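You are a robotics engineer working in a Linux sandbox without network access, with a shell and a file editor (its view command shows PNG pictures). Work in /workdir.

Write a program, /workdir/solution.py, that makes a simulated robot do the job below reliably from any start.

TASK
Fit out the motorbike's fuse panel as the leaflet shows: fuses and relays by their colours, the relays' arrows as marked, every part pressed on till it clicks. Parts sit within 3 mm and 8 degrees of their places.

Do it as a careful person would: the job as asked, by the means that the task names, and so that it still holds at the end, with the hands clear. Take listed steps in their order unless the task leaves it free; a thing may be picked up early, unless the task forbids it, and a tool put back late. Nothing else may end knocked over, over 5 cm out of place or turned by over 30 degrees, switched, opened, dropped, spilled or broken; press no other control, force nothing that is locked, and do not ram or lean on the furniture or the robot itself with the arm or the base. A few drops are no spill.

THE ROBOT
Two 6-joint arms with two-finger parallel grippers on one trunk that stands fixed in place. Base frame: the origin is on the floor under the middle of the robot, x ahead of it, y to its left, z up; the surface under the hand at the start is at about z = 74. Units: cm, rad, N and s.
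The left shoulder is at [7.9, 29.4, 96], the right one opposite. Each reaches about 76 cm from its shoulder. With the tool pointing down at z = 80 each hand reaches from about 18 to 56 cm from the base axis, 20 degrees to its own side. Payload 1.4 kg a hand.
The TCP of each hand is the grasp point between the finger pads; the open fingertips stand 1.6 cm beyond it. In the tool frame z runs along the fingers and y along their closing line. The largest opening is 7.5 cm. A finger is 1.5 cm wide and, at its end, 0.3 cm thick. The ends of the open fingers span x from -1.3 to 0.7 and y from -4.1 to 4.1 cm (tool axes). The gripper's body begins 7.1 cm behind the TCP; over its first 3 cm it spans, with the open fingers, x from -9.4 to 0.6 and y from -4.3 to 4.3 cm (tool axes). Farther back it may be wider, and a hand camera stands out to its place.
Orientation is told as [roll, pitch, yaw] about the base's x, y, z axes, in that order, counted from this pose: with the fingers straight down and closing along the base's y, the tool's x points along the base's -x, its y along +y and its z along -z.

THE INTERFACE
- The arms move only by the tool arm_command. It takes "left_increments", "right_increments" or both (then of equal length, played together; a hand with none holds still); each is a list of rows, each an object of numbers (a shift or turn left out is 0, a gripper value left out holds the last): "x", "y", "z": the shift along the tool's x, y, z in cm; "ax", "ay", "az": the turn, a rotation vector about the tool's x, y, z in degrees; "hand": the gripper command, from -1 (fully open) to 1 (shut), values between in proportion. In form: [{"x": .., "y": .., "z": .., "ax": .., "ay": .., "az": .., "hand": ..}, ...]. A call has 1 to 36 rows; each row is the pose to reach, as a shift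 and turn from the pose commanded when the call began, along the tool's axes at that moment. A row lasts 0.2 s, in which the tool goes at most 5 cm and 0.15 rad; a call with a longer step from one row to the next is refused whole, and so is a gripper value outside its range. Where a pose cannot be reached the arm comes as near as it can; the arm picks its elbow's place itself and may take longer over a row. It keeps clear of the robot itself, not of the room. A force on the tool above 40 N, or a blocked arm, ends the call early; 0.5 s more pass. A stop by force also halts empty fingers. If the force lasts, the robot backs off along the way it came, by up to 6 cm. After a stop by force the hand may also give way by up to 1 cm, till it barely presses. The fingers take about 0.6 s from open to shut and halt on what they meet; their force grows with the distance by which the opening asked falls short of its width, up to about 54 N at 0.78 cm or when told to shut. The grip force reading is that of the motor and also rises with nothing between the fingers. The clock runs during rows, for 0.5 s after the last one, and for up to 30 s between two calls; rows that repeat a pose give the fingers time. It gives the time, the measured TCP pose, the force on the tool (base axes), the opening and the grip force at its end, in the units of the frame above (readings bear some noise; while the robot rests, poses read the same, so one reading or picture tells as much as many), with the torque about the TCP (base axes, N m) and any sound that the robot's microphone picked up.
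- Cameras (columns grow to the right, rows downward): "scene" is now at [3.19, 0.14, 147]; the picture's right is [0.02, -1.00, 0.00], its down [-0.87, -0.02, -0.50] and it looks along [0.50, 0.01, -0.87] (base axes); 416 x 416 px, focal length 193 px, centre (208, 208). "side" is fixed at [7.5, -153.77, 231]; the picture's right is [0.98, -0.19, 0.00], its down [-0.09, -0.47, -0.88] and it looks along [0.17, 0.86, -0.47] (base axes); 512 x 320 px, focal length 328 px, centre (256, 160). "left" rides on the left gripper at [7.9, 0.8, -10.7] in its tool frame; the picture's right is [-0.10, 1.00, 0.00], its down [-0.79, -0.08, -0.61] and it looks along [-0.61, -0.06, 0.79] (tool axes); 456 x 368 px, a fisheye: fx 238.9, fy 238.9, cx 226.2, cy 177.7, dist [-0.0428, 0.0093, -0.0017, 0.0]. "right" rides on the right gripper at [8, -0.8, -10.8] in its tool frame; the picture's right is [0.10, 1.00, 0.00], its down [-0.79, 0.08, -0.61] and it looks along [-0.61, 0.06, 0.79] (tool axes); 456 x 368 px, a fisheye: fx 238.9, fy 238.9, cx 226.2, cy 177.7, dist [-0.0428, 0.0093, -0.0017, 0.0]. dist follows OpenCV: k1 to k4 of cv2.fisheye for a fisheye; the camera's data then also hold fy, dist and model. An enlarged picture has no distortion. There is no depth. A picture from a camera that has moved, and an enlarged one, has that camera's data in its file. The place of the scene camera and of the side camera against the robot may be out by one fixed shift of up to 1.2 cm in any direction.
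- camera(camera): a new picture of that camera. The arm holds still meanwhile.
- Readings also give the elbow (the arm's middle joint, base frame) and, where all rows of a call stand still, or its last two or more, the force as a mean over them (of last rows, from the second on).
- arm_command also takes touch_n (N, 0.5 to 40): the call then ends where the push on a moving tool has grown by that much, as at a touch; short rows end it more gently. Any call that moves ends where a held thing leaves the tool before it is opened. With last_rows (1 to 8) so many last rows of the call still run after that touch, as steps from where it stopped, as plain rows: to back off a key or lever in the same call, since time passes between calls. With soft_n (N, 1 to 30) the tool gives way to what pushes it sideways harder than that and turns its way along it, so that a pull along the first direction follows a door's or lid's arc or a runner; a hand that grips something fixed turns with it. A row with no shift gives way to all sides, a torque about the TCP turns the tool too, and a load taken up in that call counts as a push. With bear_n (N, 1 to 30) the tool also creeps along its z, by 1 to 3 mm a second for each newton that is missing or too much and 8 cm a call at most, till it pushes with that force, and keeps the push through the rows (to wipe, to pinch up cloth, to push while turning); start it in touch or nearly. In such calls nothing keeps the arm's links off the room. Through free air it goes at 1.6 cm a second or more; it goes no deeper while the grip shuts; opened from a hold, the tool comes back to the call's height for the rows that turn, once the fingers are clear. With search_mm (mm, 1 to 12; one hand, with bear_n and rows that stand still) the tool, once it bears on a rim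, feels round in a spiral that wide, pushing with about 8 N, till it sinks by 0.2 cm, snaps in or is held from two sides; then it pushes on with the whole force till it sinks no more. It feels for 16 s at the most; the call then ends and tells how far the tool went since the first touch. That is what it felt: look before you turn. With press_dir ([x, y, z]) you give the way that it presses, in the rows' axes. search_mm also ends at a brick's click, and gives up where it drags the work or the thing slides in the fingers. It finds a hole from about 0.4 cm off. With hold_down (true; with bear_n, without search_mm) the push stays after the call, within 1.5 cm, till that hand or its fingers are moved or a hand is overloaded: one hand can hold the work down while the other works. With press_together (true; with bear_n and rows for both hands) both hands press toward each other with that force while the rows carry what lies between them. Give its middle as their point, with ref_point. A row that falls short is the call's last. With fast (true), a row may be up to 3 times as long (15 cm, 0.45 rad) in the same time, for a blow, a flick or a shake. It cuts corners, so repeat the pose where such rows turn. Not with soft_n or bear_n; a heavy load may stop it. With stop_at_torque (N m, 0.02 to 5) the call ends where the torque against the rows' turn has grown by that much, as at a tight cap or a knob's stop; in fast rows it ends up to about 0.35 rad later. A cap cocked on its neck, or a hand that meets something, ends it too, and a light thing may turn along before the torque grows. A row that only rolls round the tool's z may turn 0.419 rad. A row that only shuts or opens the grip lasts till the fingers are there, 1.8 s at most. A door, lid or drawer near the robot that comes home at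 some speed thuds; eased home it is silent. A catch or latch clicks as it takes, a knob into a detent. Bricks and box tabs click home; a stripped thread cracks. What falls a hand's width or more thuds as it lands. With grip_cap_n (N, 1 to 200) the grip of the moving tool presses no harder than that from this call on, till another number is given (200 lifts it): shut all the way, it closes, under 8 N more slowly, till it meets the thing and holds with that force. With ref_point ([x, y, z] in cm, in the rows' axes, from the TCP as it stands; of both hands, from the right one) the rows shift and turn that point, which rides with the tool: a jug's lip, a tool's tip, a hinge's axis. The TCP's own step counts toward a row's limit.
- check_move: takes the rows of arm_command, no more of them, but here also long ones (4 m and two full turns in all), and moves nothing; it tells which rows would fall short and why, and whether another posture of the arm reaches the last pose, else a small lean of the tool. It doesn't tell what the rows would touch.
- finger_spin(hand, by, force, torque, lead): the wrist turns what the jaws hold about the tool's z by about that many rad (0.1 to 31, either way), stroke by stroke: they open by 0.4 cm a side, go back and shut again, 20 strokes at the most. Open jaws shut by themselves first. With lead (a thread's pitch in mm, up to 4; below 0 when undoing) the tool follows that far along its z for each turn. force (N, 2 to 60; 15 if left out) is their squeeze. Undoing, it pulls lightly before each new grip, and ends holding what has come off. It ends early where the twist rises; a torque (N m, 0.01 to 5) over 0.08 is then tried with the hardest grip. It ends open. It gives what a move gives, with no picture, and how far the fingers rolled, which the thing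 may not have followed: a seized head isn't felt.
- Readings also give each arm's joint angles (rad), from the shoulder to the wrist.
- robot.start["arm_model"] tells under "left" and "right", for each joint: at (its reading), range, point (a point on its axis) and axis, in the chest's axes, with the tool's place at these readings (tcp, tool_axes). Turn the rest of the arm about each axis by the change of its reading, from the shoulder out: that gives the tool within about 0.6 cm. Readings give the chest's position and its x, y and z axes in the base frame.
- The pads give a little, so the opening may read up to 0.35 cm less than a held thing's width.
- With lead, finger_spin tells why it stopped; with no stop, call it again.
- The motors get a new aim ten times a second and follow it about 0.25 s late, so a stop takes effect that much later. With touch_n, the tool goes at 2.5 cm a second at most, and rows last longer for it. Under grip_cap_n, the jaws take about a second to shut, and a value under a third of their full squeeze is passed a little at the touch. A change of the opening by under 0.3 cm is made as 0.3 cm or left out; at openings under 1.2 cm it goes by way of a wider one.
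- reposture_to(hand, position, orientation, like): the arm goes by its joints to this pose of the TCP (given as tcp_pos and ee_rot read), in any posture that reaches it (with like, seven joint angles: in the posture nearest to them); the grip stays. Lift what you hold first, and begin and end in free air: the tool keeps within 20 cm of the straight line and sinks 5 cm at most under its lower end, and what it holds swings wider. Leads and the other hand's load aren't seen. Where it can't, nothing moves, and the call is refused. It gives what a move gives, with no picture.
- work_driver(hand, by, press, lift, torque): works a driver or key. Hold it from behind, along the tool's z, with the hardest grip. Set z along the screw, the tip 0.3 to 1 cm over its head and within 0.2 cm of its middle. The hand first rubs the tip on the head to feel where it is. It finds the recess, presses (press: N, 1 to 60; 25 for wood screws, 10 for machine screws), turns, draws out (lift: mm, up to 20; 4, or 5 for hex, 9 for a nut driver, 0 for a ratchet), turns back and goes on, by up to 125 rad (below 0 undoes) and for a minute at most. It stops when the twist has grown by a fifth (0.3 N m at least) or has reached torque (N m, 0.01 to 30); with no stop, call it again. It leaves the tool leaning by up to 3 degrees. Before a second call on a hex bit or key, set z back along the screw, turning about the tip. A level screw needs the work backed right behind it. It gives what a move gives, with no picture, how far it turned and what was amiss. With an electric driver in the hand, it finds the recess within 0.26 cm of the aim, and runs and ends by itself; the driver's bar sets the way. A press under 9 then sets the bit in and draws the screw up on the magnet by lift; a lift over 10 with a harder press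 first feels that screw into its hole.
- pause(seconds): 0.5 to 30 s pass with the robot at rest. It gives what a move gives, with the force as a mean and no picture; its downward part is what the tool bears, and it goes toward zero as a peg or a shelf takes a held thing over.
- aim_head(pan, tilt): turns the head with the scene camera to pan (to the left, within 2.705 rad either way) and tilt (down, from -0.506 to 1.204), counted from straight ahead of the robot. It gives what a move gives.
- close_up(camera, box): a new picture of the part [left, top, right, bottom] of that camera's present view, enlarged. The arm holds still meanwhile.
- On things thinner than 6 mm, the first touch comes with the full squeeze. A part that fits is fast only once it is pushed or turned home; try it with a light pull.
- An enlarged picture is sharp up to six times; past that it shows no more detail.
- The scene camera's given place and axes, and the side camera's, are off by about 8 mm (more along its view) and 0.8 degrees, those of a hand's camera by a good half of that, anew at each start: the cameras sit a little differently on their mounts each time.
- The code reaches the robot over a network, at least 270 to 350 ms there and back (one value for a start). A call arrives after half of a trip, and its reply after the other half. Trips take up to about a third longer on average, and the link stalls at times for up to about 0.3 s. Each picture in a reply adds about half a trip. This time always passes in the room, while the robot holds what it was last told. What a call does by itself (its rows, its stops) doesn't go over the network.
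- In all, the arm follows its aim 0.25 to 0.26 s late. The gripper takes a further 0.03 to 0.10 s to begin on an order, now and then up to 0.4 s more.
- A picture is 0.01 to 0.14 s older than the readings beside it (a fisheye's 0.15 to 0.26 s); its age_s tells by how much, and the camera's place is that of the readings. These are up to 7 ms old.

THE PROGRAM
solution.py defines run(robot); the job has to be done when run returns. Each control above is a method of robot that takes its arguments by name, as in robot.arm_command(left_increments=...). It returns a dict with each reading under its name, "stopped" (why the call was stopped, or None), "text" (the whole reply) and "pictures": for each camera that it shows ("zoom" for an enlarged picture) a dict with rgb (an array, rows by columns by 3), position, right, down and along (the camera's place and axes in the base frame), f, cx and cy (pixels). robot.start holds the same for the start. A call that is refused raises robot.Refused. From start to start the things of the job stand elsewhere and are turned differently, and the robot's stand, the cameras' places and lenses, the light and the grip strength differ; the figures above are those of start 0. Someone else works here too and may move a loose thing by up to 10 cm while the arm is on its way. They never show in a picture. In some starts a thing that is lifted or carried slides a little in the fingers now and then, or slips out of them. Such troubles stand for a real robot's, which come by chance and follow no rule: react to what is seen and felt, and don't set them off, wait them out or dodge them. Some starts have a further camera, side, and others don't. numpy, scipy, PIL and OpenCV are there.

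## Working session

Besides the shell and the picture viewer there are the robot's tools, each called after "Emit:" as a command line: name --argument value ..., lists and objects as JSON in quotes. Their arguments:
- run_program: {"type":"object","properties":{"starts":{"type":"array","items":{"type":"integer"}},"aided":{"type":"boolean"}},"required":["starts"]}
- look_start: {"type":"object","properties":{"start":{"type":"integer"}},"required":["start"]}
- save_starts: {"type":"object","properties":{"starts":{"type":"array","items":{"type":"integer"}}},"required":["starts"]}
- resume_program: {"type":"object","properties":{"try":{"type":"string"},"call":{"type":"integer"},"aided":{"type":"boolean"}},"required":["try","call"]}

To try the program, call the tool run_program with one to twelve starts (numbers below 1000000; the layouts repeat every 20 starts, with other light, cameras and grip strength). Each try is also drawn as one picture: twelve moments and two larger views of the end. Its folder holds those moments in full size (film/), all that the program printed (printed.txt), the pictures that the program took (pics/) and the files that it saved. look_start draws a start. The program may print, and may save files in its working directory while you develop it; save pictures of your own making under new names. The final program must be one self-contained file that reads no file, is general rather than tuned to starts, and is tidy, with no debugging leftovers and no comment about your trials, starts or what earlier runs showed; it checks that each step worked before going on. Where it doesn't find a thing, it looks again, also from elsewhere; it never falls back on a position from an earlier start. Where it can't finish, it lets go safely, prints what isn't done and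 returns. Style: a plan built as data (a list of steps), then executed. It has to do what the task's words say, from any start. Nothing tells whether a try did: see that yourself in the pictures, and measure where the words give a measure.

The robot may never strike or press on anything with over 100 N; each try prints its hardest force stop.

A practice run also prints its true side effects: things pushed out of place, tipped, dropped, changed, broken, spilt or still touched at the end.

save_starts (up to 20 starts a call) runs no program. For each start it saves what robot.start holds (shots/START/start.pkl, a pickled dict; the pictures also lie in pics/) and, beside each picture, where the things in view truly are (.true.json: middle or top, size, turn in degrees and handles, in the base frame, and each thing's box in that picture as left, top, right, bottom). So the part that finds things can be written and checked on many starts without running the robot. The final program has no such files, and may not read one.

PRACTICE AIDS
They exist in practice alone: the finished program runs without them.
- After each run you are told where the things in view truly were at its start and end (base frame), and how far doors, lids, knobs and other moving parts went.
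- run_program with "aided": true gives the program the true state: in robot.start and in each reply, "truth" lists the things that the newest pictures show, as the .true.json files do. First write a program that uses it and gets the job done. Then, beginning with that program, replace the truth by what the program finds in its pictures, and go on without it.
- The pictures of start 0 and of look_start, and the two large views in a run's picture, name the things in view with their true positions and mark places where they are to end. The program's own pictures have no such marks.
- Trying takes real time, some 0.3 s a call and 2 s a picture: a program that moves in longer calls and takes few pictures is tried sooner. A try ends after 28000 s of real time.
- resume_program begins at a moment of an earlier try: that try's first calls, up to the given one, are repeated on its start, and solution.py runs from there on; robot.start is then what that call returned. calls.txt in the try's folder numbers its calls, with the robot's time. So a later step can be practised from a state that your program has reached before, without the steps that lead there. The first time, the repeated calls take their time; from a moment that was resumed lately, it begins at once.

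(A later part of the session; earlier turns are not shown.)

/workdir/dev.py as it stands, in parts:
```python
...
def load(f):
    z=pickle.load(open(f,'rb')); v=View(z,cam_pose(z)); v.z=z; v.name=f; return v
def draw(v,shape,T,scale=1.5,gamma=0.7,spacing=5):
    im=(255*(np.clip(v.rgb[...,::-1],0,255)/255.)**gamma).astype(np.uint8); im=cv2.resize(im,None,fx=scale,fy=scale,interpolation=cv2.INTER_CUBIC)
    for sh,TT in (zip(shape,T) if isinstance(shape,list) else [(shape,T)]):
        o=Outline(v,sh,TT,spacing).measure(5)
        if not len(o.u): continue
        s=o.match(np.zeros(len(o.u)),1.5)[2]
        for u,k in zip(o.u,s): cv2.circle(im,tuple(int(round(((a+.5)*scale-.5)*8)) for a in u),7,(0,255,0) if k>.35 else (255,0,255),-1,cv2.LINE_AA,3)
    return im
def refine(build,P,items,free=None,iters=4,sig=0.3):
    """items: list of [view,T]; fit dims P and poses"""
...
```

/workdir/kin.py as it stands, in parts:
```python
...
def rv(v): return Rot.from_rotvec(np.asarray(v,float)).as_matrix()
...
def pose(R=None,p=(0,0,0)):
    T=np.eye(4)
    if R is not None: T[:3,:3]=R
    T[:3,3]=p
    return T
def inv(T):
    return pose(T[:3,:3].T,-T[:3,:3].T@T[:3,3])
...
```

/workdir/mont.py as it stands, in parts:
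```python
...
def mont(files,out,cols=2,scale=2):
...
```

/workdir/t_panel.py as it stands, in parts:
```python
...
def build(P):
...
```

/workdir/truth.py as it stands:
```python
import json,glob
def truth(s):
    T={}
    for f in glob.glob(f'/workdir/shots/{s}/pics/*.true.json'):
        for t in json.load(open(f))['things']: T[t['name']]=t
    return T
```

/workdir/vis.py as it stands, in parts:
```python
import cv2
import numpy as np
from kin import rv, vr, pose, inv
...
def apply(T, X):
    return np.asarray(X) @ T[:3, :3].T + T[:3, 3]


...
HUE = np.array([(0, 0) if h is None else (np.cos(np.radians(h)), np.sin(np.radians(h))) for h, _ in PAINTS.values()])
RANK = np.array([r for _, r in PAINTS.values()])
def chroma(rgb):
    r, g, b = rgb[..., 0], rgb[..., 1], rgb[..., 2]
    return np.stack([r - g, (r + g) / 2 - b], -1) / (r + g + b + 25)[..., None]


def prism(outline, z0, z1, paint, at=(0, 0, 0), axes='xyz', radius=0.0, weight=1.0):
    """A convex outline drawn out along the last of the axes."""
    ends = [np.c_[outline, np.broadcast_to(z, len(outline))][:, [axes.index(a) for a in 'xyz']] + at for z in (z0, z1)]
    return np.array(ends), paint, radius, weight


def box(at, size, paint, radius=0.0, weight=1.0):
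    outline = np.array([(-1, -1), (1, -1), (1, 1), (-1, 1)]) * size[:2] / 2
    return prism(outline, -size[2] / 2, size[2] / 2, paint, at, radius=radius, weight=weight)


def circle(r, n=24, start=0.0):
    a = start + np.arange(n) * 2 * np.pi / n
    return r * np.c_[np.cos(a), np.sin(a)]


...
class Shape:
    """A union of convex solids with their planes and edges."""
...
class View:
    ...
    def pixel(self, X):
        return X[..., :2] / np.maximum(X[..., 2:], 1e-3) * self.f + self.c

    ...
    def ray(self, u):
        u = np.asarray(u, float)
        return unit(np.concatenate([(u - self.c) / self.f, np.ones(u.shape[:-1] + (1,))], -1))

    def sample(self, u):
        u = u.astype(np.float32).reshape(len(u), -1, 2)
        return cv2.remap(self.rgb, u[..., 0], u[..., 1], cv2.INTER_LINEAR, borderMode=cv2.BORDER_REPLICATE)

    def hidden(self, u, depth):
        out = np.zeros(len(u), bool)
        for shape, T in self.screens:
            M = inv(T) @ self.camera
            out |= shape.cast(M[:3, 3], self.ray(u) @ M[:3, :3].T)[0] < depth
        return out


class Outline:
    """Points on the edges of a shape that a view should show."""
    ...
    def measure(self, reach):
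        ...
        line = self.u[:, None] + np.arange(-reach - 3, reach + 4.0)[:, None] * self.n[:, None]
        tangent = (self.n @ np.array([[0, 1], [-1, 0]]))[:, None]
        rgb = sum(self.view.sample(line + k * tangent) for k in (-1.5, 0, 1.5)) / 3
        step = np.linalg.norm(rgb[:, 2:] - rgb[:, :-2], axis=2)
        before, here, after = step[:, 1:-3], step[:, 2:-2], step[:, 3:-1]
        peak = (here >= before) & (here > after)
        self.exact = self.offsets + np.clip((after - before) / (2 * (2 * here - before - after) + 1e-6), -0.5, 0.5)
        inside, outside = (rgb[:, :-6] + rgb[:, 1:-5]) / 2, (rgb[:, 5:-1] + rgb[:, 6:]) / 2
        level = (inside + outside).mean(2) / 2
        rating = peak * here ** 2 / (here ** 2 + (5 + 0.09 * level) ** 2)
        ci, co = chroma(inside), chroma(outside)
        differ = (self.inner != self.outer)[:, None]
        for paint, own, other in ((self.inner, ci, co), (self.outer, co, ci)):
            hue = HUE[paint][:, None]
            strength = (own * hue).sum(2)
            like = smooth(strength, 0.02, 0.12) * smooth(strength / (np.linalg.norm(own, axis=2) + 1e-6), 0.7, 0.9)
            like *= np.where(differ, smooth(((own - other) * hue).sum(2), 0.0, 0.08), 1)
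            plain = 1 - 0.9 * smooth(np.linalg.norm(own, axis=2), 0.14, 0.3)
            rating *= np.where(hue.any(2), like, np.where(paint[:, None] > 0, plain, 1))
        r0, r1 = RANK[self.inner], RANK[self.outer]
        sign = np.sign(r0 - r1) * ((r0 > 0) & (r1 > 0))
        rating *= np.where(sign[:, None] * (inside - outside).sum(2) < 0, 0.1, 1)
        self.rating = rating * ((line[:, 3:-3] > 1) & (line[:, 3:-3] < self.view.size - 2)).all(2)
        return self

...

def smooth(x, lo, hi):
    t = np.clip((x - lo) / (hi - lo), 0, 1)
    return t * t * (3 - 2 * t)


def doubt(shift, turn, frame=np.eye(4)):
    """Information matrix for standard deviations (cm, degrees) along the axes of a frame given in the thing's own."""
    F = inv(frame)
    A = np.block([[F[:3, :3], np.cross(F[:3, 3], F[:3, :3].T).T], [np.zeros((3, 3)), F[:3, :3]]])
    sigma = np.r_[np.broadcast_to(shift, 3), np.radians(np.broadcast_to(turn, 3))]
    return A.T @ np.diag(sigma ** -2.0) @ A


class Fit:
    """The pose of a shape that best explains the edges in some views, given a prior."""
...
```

View /tmp/m.png

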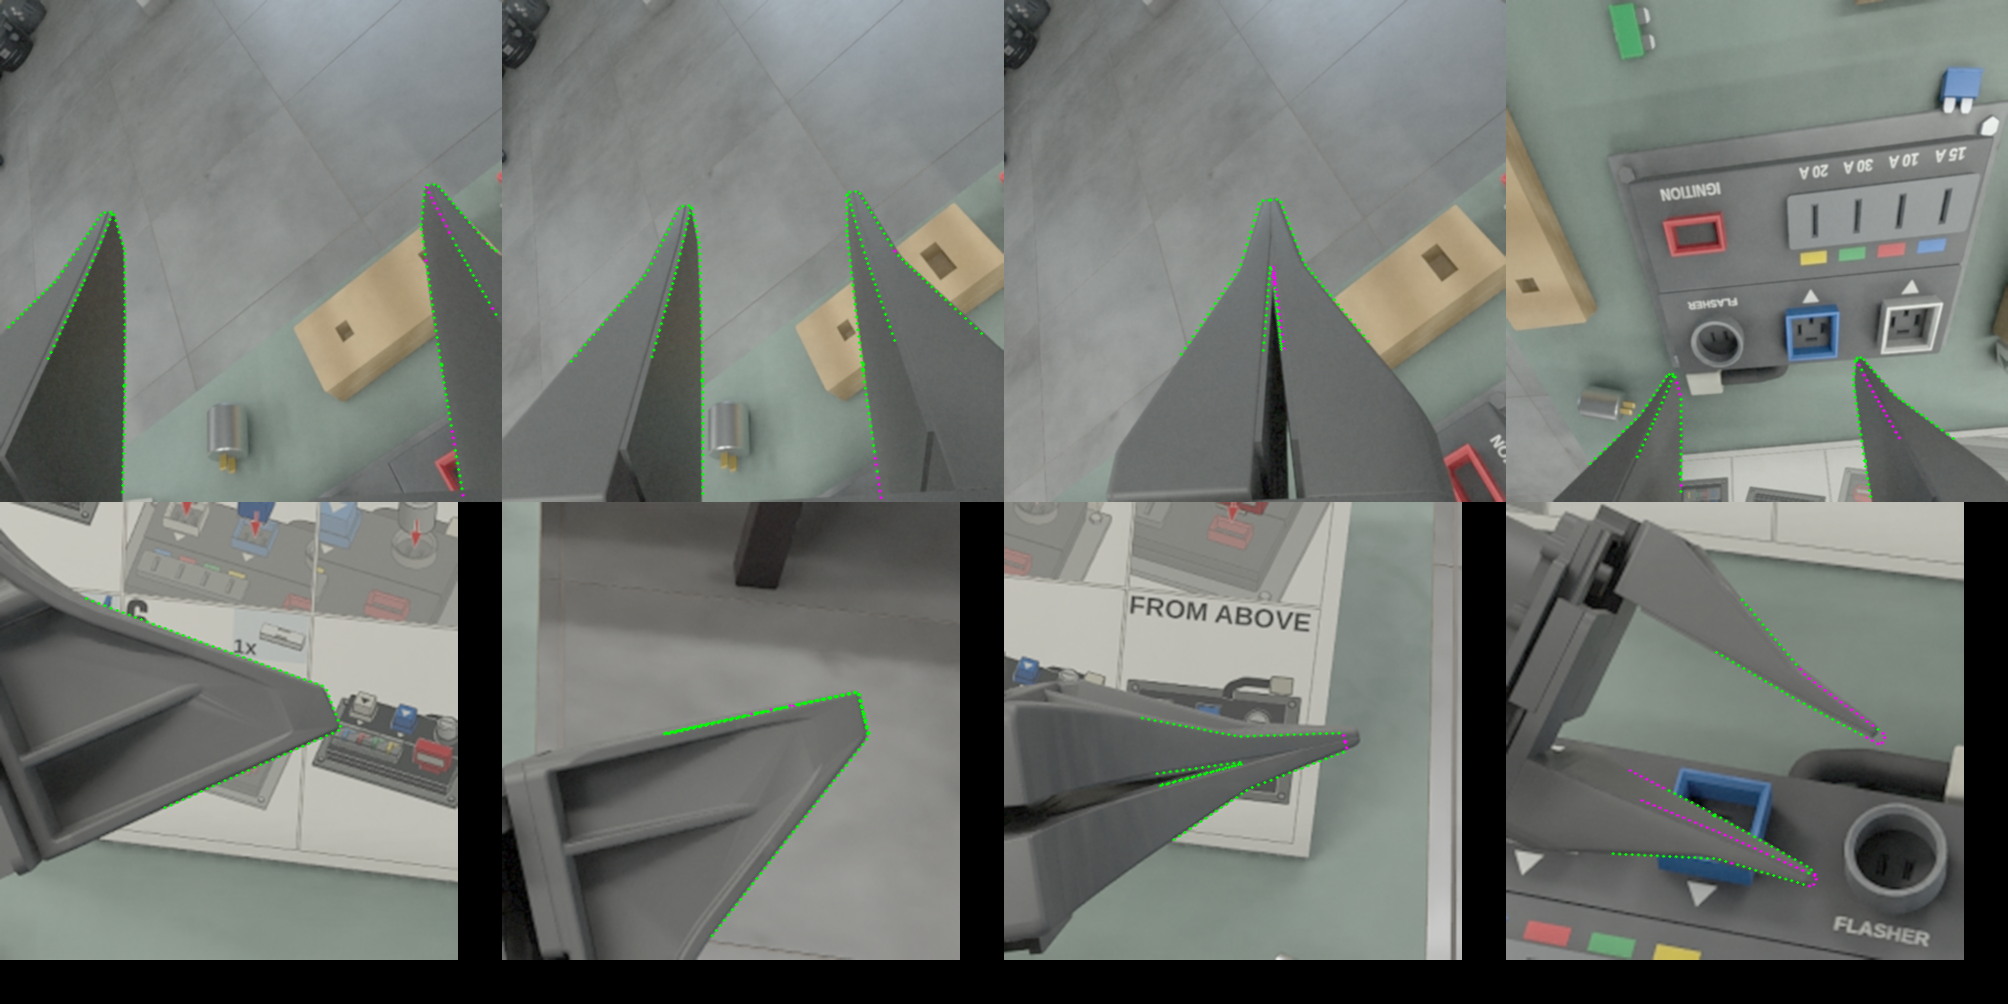

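```bash
cd /workdir
python3 - <<'E'
import re
s=open('vis.py').read()
a=s.index("        level = (inside + outside).mean(2) / 2"); b=s.index("        self.rating = rating * (")
s=s[:a]+"        rating = peak * rate(inside, outside, here, self.inner[:, None], self.outer[:, None])\n"+s[b:]
s=s.replace('''def smooth(x, lo, hi):''','''def likeness(rgb, paint):
    """How much colours look like a paint that has a hue."""
    c = chroma(rgb)
    strength = (c * HUE[paint]).sum(-1)
    return smooth(strength, 0.02, 0.12) * smooth(strength / (np.linalg.norm(c, axis=-1) + 1e-6), 0.7, 0.9)


def rate(inside, outside, step, inner, outer):
    """How well a step between two colours fits an edge between two paints, from 0 to 1."""
    rating = step ** 2 / (step ** 2 + (5 + 0.045 * (inside + outside).mean(-1)) ** 2)
    for paint, own, other in ((inner, inside, outside), (outer, outside, inside)):
        hue = HUE[paint]
        vivid = likeness(own, paint) * np.where(inner != outer, smooth(((chroma(own) - chroma(other)) * hue).sum(-1), 0, 0.08), 1)
        plain = 1 - 0.9 * smooth(np.linalg.norm(chroma(own), axis=-1), 0.14, 0.3)
        rating = rating * np.where(hue.any(-1), vivid, np.where(paint > 0, plain, 1))
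    sign = np.sign(RANK[inner] - RANK[outer]) * (RANK[inner] * RANK[outer] > 0)
    return rating * np.where(sign * (inside - outside).sum(-1) < 0, 0.1, 1)


def smooth(x, lo, hi):''')
s=s.replace('''    def hidden(self, u, depth):''','''    def crop(self, X, half, size):
        """The part within half (cm) of a point, as a square picture of that size."""
        x = apply(inv(self.camera), X)
        scale = size / (2 * half * self.f / x[2])
        corner = self.pixel(x) - (size - 1) / 2 / scale
        rgb = cv2.GaussianBlur(self.rgb, (0, 0), 0.35 / scale) if scale < 0.7 else self.rgb
        part = copy.copy(self)
        part.rgb = cv2.warpAffine(rgb, np.c_[np.eye(2), -corner] * scale, (size, size), borderMode=cv2.BORDER_REPLICATE)
        part.f, part.c, part.size = self.f * scale, (self.c - corner) * scale, np.array([size, size])
        return part

    def hidden(self, u, depth):''').replace("import cv2\n","import copy\nimport cv2\n")
s+='''

def candidates(view, shape, poses, radius, count, pixels=56):
    """The best of some poses that share about one place, each slid across the picture to where it fits."""
    middle = (shape.points.min(0) + shape.points.max(0)) / 2
    span = np.linalg.norm(shape.points - middle, axis=1).max()
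    half = 1.15 * span + radius
    size = int(half * pixels / span)
    small = view.crop(apply(poses[0], middle), half, size)
    slide = np.arange(-int(radius * size / half / 2), radius * size / half / 2, 1.5).astype(int)
    grid = np.mgrid[:size, :size][::-1].transpose(1, 2, 0)
    maps, found = {}, []

    def evidence(inner, outer, way):
        if (inner, outer, way) not in maps:
            a, b, c, d = (small.sample(grid + k * circle(1, 16)[way]) for k in (-2, -1, 1, 2))
            m = rate(a, d, 0.7 * np.linalg.norm(c - b, axis=-1), inner, outer)
            across = np.linalg.norm(np.subtract(*(small.sample(grid + k * circle(1, 16)[(way + 4) % 16]) for k in (-1, 1))), axis=-1)
            m = (m * smooth(np.linalg.norm(c - b, axis=-1) / (across + 1), 1.0, 2.2)).astype(np.float32)
            m = 0.4 * m + 0.4 * cv2.dilate(m, np.ones((3, 3))) + 0.2 * cv2.dilate(m, np.ones((5, 5)))
            maps[inner, outer, way] = np.pad(m, size)
        return maps[inner, outer, way]

    for T in poses:
        o = Outline(small, shape, T, 4)
        ways = np.round(np.arctan2(o.n[:, 1], o.n[:, 0]) * 8 / np.pi).astype(int) % 16
        lo, hi = size + slide[0], size + slide[-1] + 1
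        total = np.zeros((hi - lo, hi - lo), np.float32)
        for (x, y), inner, outer, way, w in zip(np.round(o.u).astype(int), o.inner, o.outer, ways, o.weight):
            total += w * evidence(inner, outer, way)[y + lo:y + hi, x + lo:x + hi]
        y, x = np.unravel_index(total.argmax(), total.shape)
        X = apply(inv(small.camera) @ T, middle)
        moved = small.ray(small.pixel(X) + [x + slide[0], y + slide[0]]) * np.linalg.norm(X) - X
        found.append((total.max() / (o.weight.sum() + 15), pose(p=small.camera[:3, :3] @ moved) @ T))
    found.sort(key=lambda f: -f[0])
    return [T for _, T in found[:count]]
'''
open('vis.py','w').write(s)
E
cat > t_parts.py <<'E'
from dev import *
from scipy.spatial.transform import Rotation as Rot
import sys,time
from truth import truth
def blade(at,axes,w,l,paint,th=.08,c=.14):
    return prism(np.array([(-w/2,0),(-w/2,c-l),(c-w/2,-l),(w/2-c,-l),(w/2,c-l),(w/2,0)]),-th/2,th/2,paint,at,axes,weight=.7)
O=lambda P:type('o',(),P)
def relay(P,col='blue'):
    g=O(P)
    return Shape([box((0,0,g.bh/2),(2.8,2.8,g.bh),'black'),box((0,0,(g.h+g.bh)/2),(g.w,g.w,g.h-g.bh),col,.08),
      prism(np.array([(g.a0,0),(g.a1,-g.aw),(g.a1,g.aw)]),g.h,g.h+.01,'white' if col=='blue' else 'black'),
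      blade((g.p0,0,0),'yzx',g.pw,g.l,'brass'),blade((g.p1,0,0),'xzy',g.pw,g.l,'brass'),blade((g.p2,g.p3,0),'xzy',g.pw,g.l,'brass'),blade((g.p2,-g.p3,0),'xzy',g.pw,g.l,'brass')])
PR=dict(bh=.3,h=3.,w=2.66,a0=-.8,a1=.6,aw=.8,p0=.8,p1=-.8,p2=0.,p3=.84,pw=.63,l=1.1)
def fuse(P,col='yellow'):
    g=O(P)
    return Shape([box((0,0,g.h0/2),(g.w,g.t,g.h0),col,.04),box((0,0,(g.h+g.h0)/2),(1.91,g.t1,g.h-g.h0),col,.03)]+[blade((s*g.p,0,0),'xzy',g.pw,g.l,'metal',.07,.12) for s in(1,-1)])
PF=dict(h0=1.1,h=1.25,w=1.82,t=.45,t1=.51,p=.47,pw=.52,l=.65)
def ign(P):
    g=O(P)
    return Shape([box((0,0,g.h/2),(g.t,5.6,g.h),'red',.15),box((0,0,-g.l/2),(g.pt,g.pw,g.l),'white',.08)]+[box((s*g.t/2,0,g.lz),(.02,g.lw,g.lh),'white') for s in(1,-1)])
PI=dict(h=3.6,t=2.4,l=1.2,pt=1.2,pw=2.5,lz=1.8,lw=4.4,lh=1.9)
def can(P):
    g=O(P); c=lambda r,z:np.c_[circle(r,24),np.full(24,z)]
    return Shape([(np.array([c(1.5,g.c),c(1.5,g.h-g.c)]),'metal',0,1),(np.array([c(1.5-g.c,0),c(1.5,g.c)]),'metal',0,1),(np.array([c(1.5,g.h-g.c),c(1.5-g.c,g.h)]),'metal',0,1)]+[blade((0,s*g.p,0),'xzy',g.pw,g.l,'brass') for s in(1,-1)])
PC=dict(h=3.6,c=.15,p=.5,pw=.63,l=1.1)
def lid(P):
    g=O(P)
    return Shape([box((0,0,g.h/2),(g.w,10.9,g.h),'metal',weight=.6)]+[box((s*g.lx,0,g.h),(g.lw,g.ll,.02),'white',weight=2) for s in(1,-1)])
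PL=dict(h=2.4,w=3.5,lx=1.15,lw=.8,ll=2.6)
def rests(downs,n):
    out=[]
    for d in downs:
        R0=Rot.align_vectors([[0,0,-1]],[d])[0].as_matrix()
        out+=[rv([0,0,a])@R0 for a in np.arange(n)*2*np.pi/n]
    return out
if __name__=='__main__':
  T=truth(0); ims=[]
  ring=lambda n,m:[(np.cos(a),np.sin(a),0) for a in np.arange(m)*2*np.pi/n]
  for tags,build,P,downs in(((('b','blue relay'),),relay,PR,ring(4,4)),((('w','white relay'),),lambda P:relay(P,'white'),PR,ring(4,4)),((('y','yellow blade fuse'),),fuse,PF,[(0,1,0)]),((('i','red ignition unit'),),ign,PI,[(1,0,0)]),((('f','flasher can'),),can,PC,ring(12,6)),((('l','clear fuse lid'),),lid,PL,[(0,0,-1)])):
    items=[]; S=build(P); mid=(S.points.min(0)+S.points.max(0))/2
    for tag,name in tags:
      for f in sorted(glob.glob(f'runs/005_start0/v_{tag}?.pkl')):
        v=load(f); t=time.time(); c=np.array(T[name]['centre'])
        C=candidates(v,S,[pose(R,c-R@mid) for R in rests(downs,36)],2,6); t1=time.time()
        Fs=[Fit([v],S,c,doubt(1,8,pose(p=mid)),20) for c in C]; F=max(Fs,key=lambda f:f.score)
        print(f[-6:],np.round([x.score for x in Fs],2),apply(F.T,mid)-c,F.T[:3,2],'%.1f %.1f'%(t1-t,time.time()-t1)); items.append([v,F.T])
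    P=refine(build,P,items,iters=3,sig=.1)
    ims+=[draw(v,build(P),T_,.85) for v,T_ in items]
  mont(ims,'/tmp/m.png',5,1)
E
python3 t_parts.py
```

```text
b0.pkl [0.53 0.48 0.46 0.47 0.46 0.48] [ 0.645 -0.227 -0.951] [-0.594  0.805 -0.001] 1.4 0.3
b1.pkl [0.46 0.47 0.43 0.46 0.46 0.43] [-0.224 -0.697 -0.438] [-0.6    0.799  0.022] 1.1 0.2
b2.pkl [0.59 0.55 0.54 0.55 0.59 0.55] [ 0.436  0.787 -0.839] [-0.61   0.792 -0.025] 1.2 0.2
0 [0.53 0.46 0.59]
1 [0.66 0.53 0.63]
2 [0.66 0.61 0.69]
bh=0.287(2), h=3.009(6), w=2.787(4), a0=-0.842(21), a1=0.496(10), aw=0.911(28), p0=0.860(5), p1=-0.816(5), p2=0.012(4), p3=0.836(6), pw=0.636(5), l=1.137(4)
w0.pkl [0.72 0.62 0.72 0.62 0.63 0.62] [ 1.003 -0.414 -1.235] [ 0.748 -0.664 -0.003] 1.0 0.2
w1.pkl [0.75 0.69 0.68 0.68 0.75 0.69] [-0.124 -1.162 -0.929] [ 0.746 -0.666 -0.019] 1.0 0.3
w2.pkl [0.59 0.58 0.61 0.59 0.58 0.59] [ 0.614  0.953 -1.027] [ 0.749 -0.662 -0.005] 1.0 0.2
0 [0.72 0.76 0.61]
1 [0.71 0.76 0.68]
2 [0.72 0.77 0.69]
bh=0.314(2), h=3.001(6), w=2.800(4), a0=-0.895(76), a1=0.189(32), aw=0.705(56), p0=0.846(3), p1=-0.814(4), p2=-0.004(3), p3=0.866(4), pw=0.640(4), l=1.123(4)
y0.pkl [0.78 0.78 0.56 0.55 0.78 0.55] [ 0.494 -0.327 -0.611] [ 0.03  -0.999  0.044] 0.6 0.1
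y1.pkl [0.69 0.69 0.52 0.53 0.69 0.52] [-0.366 -0.77  -0.31 ] [ 0.035 -0.999  0.019] 0.6 0.1
y2.pkl [0.82 0.82 0.48 0.48 0.82 0.48] [ 0.508  0.392 -0.641] [ 0.026 -0.999  0.036] 0.6 0.1
0 [0.78 0.69 0.82]
1 [0.8  0.74 0.85]
2 [0.8  0.74 0.86]
h0=1.079(5), h=1.248(4), w=1.847(5), t=0.502(6), t1=0.544(11), p=0.467(2), pw=0.519(3), l=0.646(4)
i0.pkl [0.72 0.56 0.72 0.56 0.72 0.56] [ 0.011  0.076 -0.212] [-0.514  0.858 -0.01 ] 0.3 0.2
i1.pkl [0.62 0.62 0.62 0.64 0.64 0.64] [-0.537  1.764 -0.179] [ 0.503 -0.862  0.06 ] 0.3 0.2
i2.pkl [0.75 0.75 0.59 0.75 0.59 0.59] [-0.281  0.084 -0.324] [-0.518  0.855 -0.005] 0.3 0.2
0 [0.72 0.64 0.75]
1 [0.8  0.6  0.87]
2 [0.81 0.6  0.87]
h=3.588(4), t=2.485(10), l=1.221(7), pt=1.225(30), pw=2.645(10), lz=1.857(3), lw=4.438(6), lh=1.828(3)
f0.pkl [0.61 0.57 0.51 0.34 0.55 0.35] [ 0.882 -0.865 -0.647] [-0.19  -0.981  0.041] 1.0 0.2
f1.pkl [0.66 0.58 0.64 0.67 0.57 0.58] [ 0.053 -1.041 -0.575] [-0.162 -0.987 -0.001] 1.0 0.2
0 [0.61 0.67]
1 [0.65 0.71]
2 [0.66 0.72]
h=3.507(8), c=0.106(3), p=0.492(5), pw=0.634(7), l=1.089(6)
l0.pkl [0.63 0.63 0.67 0.67 0.67 0.67] [-0.093  0.051 -0.28 ] [-0.037 -0.013  0.999] 0.2 0.2
l1.pkl [0.64 0.64 0.64 0.64 0.63 0.63] [0.114 0.199 0.286] [0.059 0.013 0.998] 0.2 0.1
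l2.pkl [0.68 0.68 0.68 0.68 0.68 0.68] [-0.11  -0.001 -0.194] [-0.097  0.023  0.995] 0.2 0.1
0 [0.67 0.64 0.68]
1 [0.81 0.72 0.77]
2 [0.79 0.8  0.8 ]
h=2.347(19), w=3.406(7), lx=1.249(2), lw=0.661(4), ll=2.552(8)
```

View /tmp/m.png

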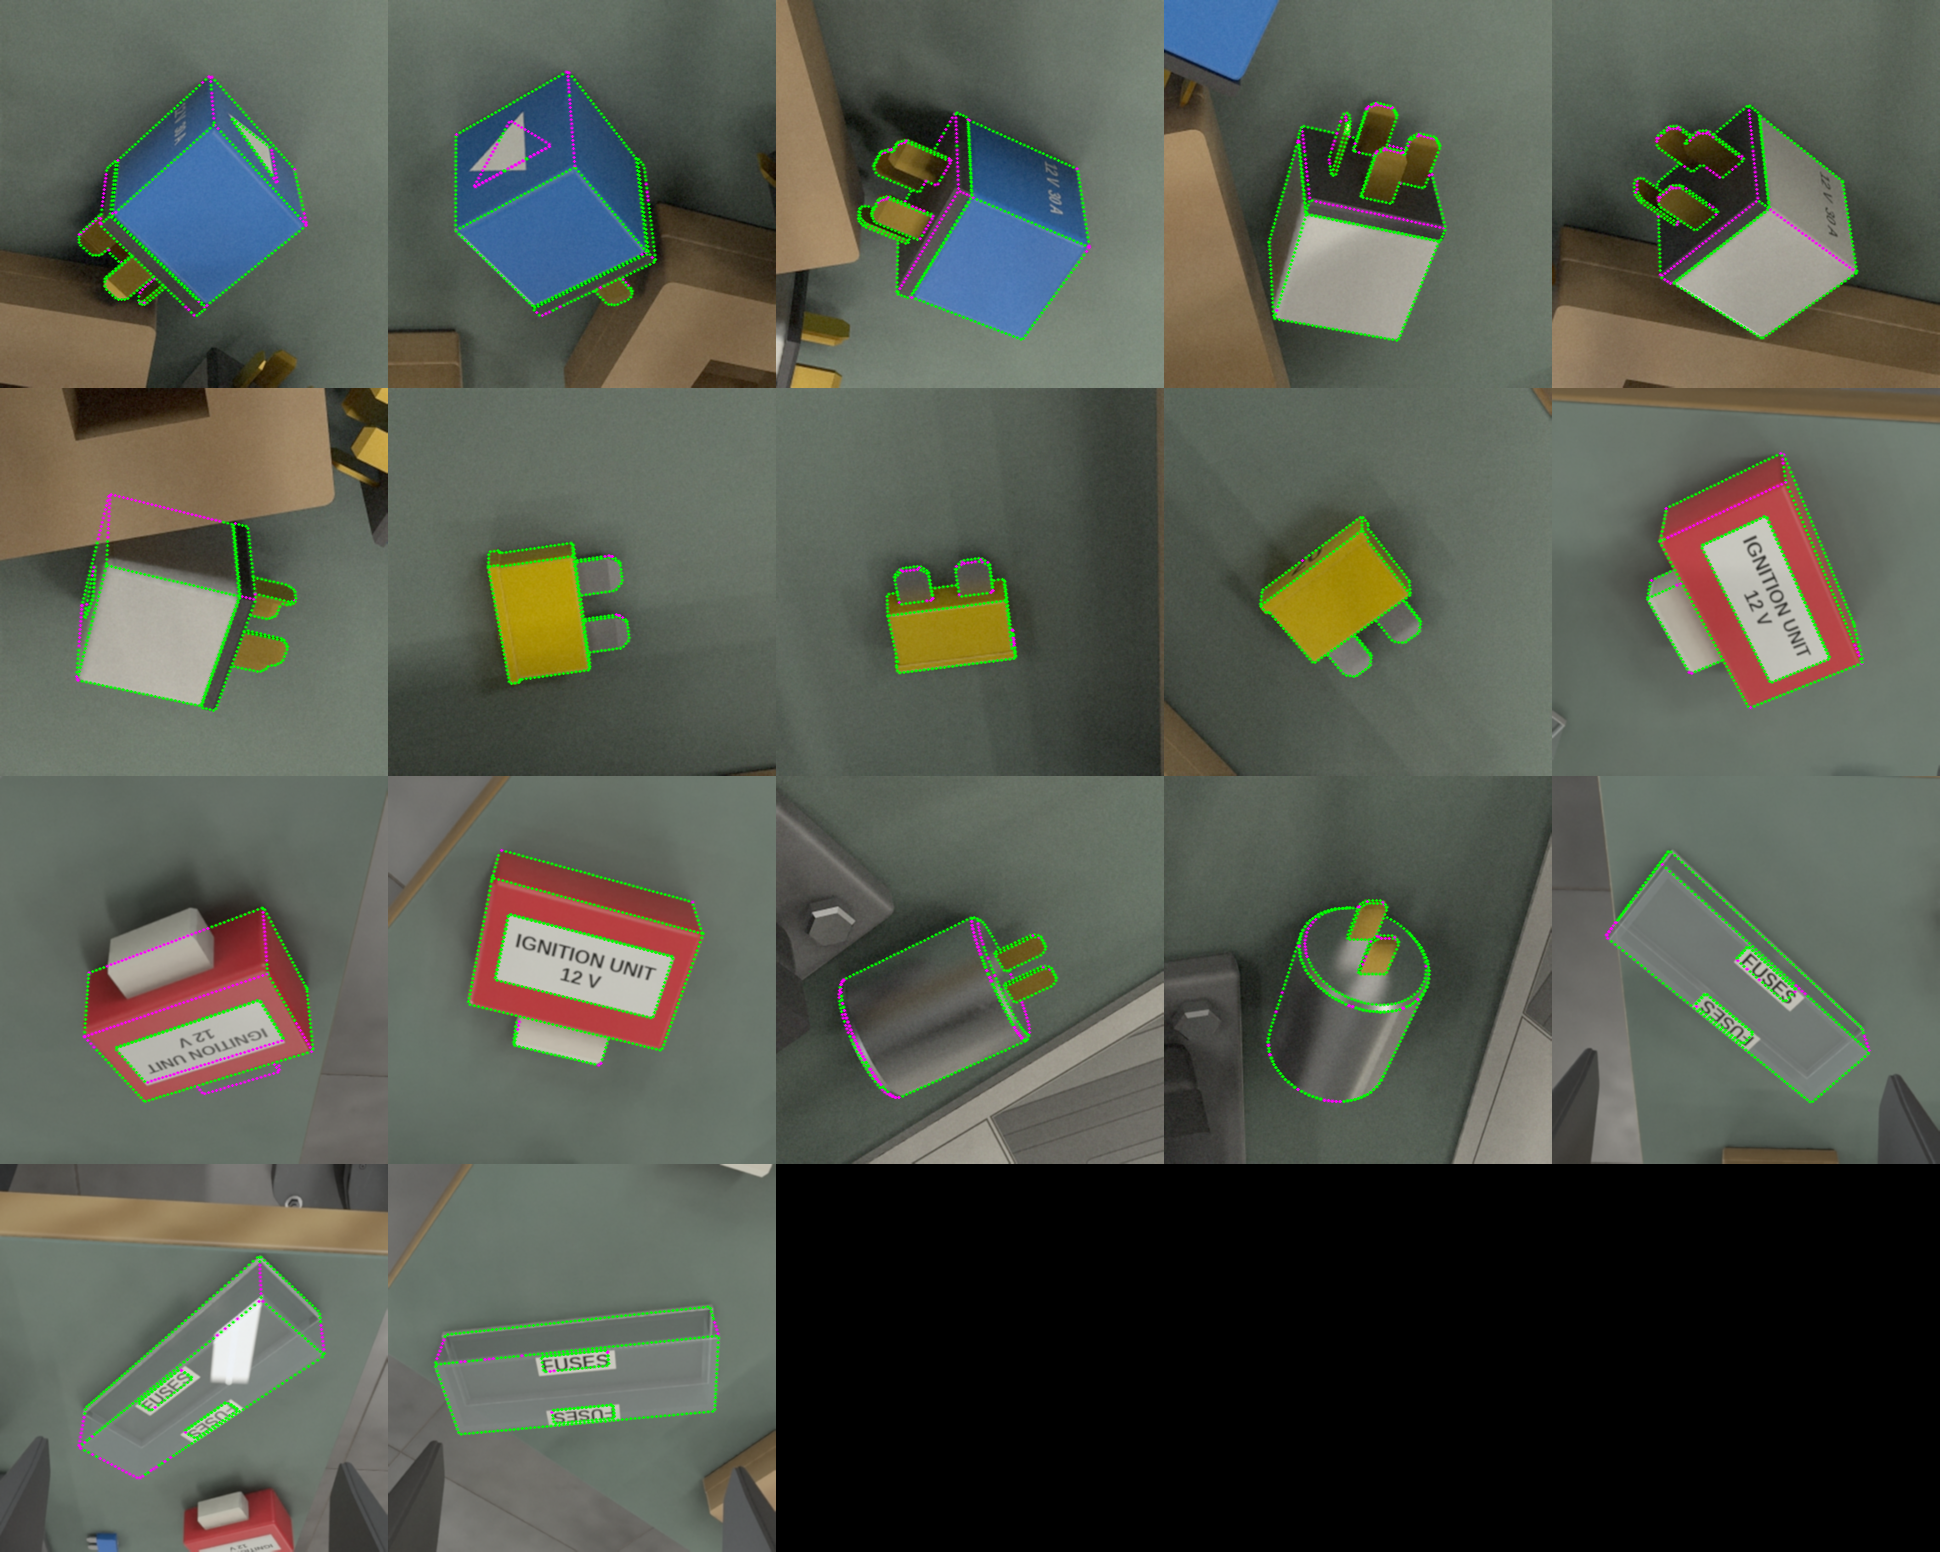

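```bash
cd /workdir; cat > /tmp/k.py <<'E'
import pickle,numpy as np
L=[]
for s in range(20):
    d=pickle.load(open(f'/workdir/shots/{s}/start.pkl','rb'))
    for h,sg in(('left',1),('right',-1)):
        m=d['arm_model'][h]; P=np.array(m['point'])[[0,1,3,4,5,6]]; A=np.array(m['axis'])[[0,1,3,4,5,6]]; q=np.array(m['at'])[[0,1,3,4,5,6]]
        az=-sg*q[0]; e=np.array([np.cos(az),np.sin(az),0]); R=np.array(m['tool_axes']).T
        ang=lambda v:np.arctan2(v@e,v[2])
        W=P[4]+A[4]*((P[5]-P[4])@A[4])
        L.append([P[0,0],sg*P[0,1],(P[1]-P[0])@e,P[1,2],np.linalg.norm(P[2]-P[1]),np.linalg.norm(P[3]-P[2]),np.linalg.norm(W-P[3]),ang(P[2]-P[1])-q[1],ang(P[3]-P[2])-q[1]-q[2],(ang(W-P[3])-q[1:4].sum()+3)%(2*np.pi)-3,*(R.T@(m['tcp']-W)),*d['chest position'],d['chest axes'][0][1]])
L=np.array(L); print(L.mean(0).round(4)); print(L.std(0).round(4))
for s in range(20):
    d=pickle.load(open(f'/workdir/shots/{s}/start.pkl','rb')); p=d['pictures']
    print(s,d['left_tcp_pos'],d['right_tcp_pos'],p['scene']['f'],p['scene']['rgb'].shape[:2],p['left']['f'],p['left']['rgb'].shape[:2],d['head pan, tilt']) if s%3==0 else 0
E
python3 /tmp/k.py
```

```text
[ 6.00000e+00  3.00000e+01  1.99960e+00  0.00000e+00  2.63997e+01
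  2.52243e+01  7.39950e+00  0.00000e+00 -2.40100e-01  0.00000e+00
  4.40080e+00  1.00000e-03  1.66304e+01 -3.50000e-03 -2.00000e-03
  9.60020e+01 -4.00000e-04]
[0.     0.     0.003  0.     0.0026 0.0043 0.004  0.0002 0.0002 0.0006
 0.004  0.0038 0.0041 0.0111 0.0093 0.0108 0.0001]
0 [34.38, 19.66, 97.29] [26.26, -7.96, 102.13] 193.1 (416, 416) 238.9 (368, 456) [0.017, 1.047]
3 [25.77, 29.8, 97.3] [27.38, 1.56, 97.34] 198.1 (416, 416) 238.9 (368, 456) [0.347, 1.08]
6 [25.42, 46.51, 102.67] [30.93, -12.48, 97.34] 184.8 (416, 416) 238.9 (368, 456) [-0.166, 0.983]
9 [31.58, 40.24, 100.35] [27.27, -0.93, 97.35] 204.0 (416, 416) 238.9 (368, 456) [0.374, 1.061]
12 [30.98, 24.54, 99.53] [32.09, -9.45, 97.33] 203.2 (416, 416) 238.9 (368, 456) [0.127, 1.044]
15 [33.06, 21.75, 100.2] [25.87, -9.0, 102.66] 211.9 (416, 416) 238.9 (368, 456) [-0.012, 0.998]
18 [28.72, 27.31, 97.3] [26.83, -4.9, 97.35] 196.7 (416, 416) 238.9 (368, 456) [0.148, 1.089]
```

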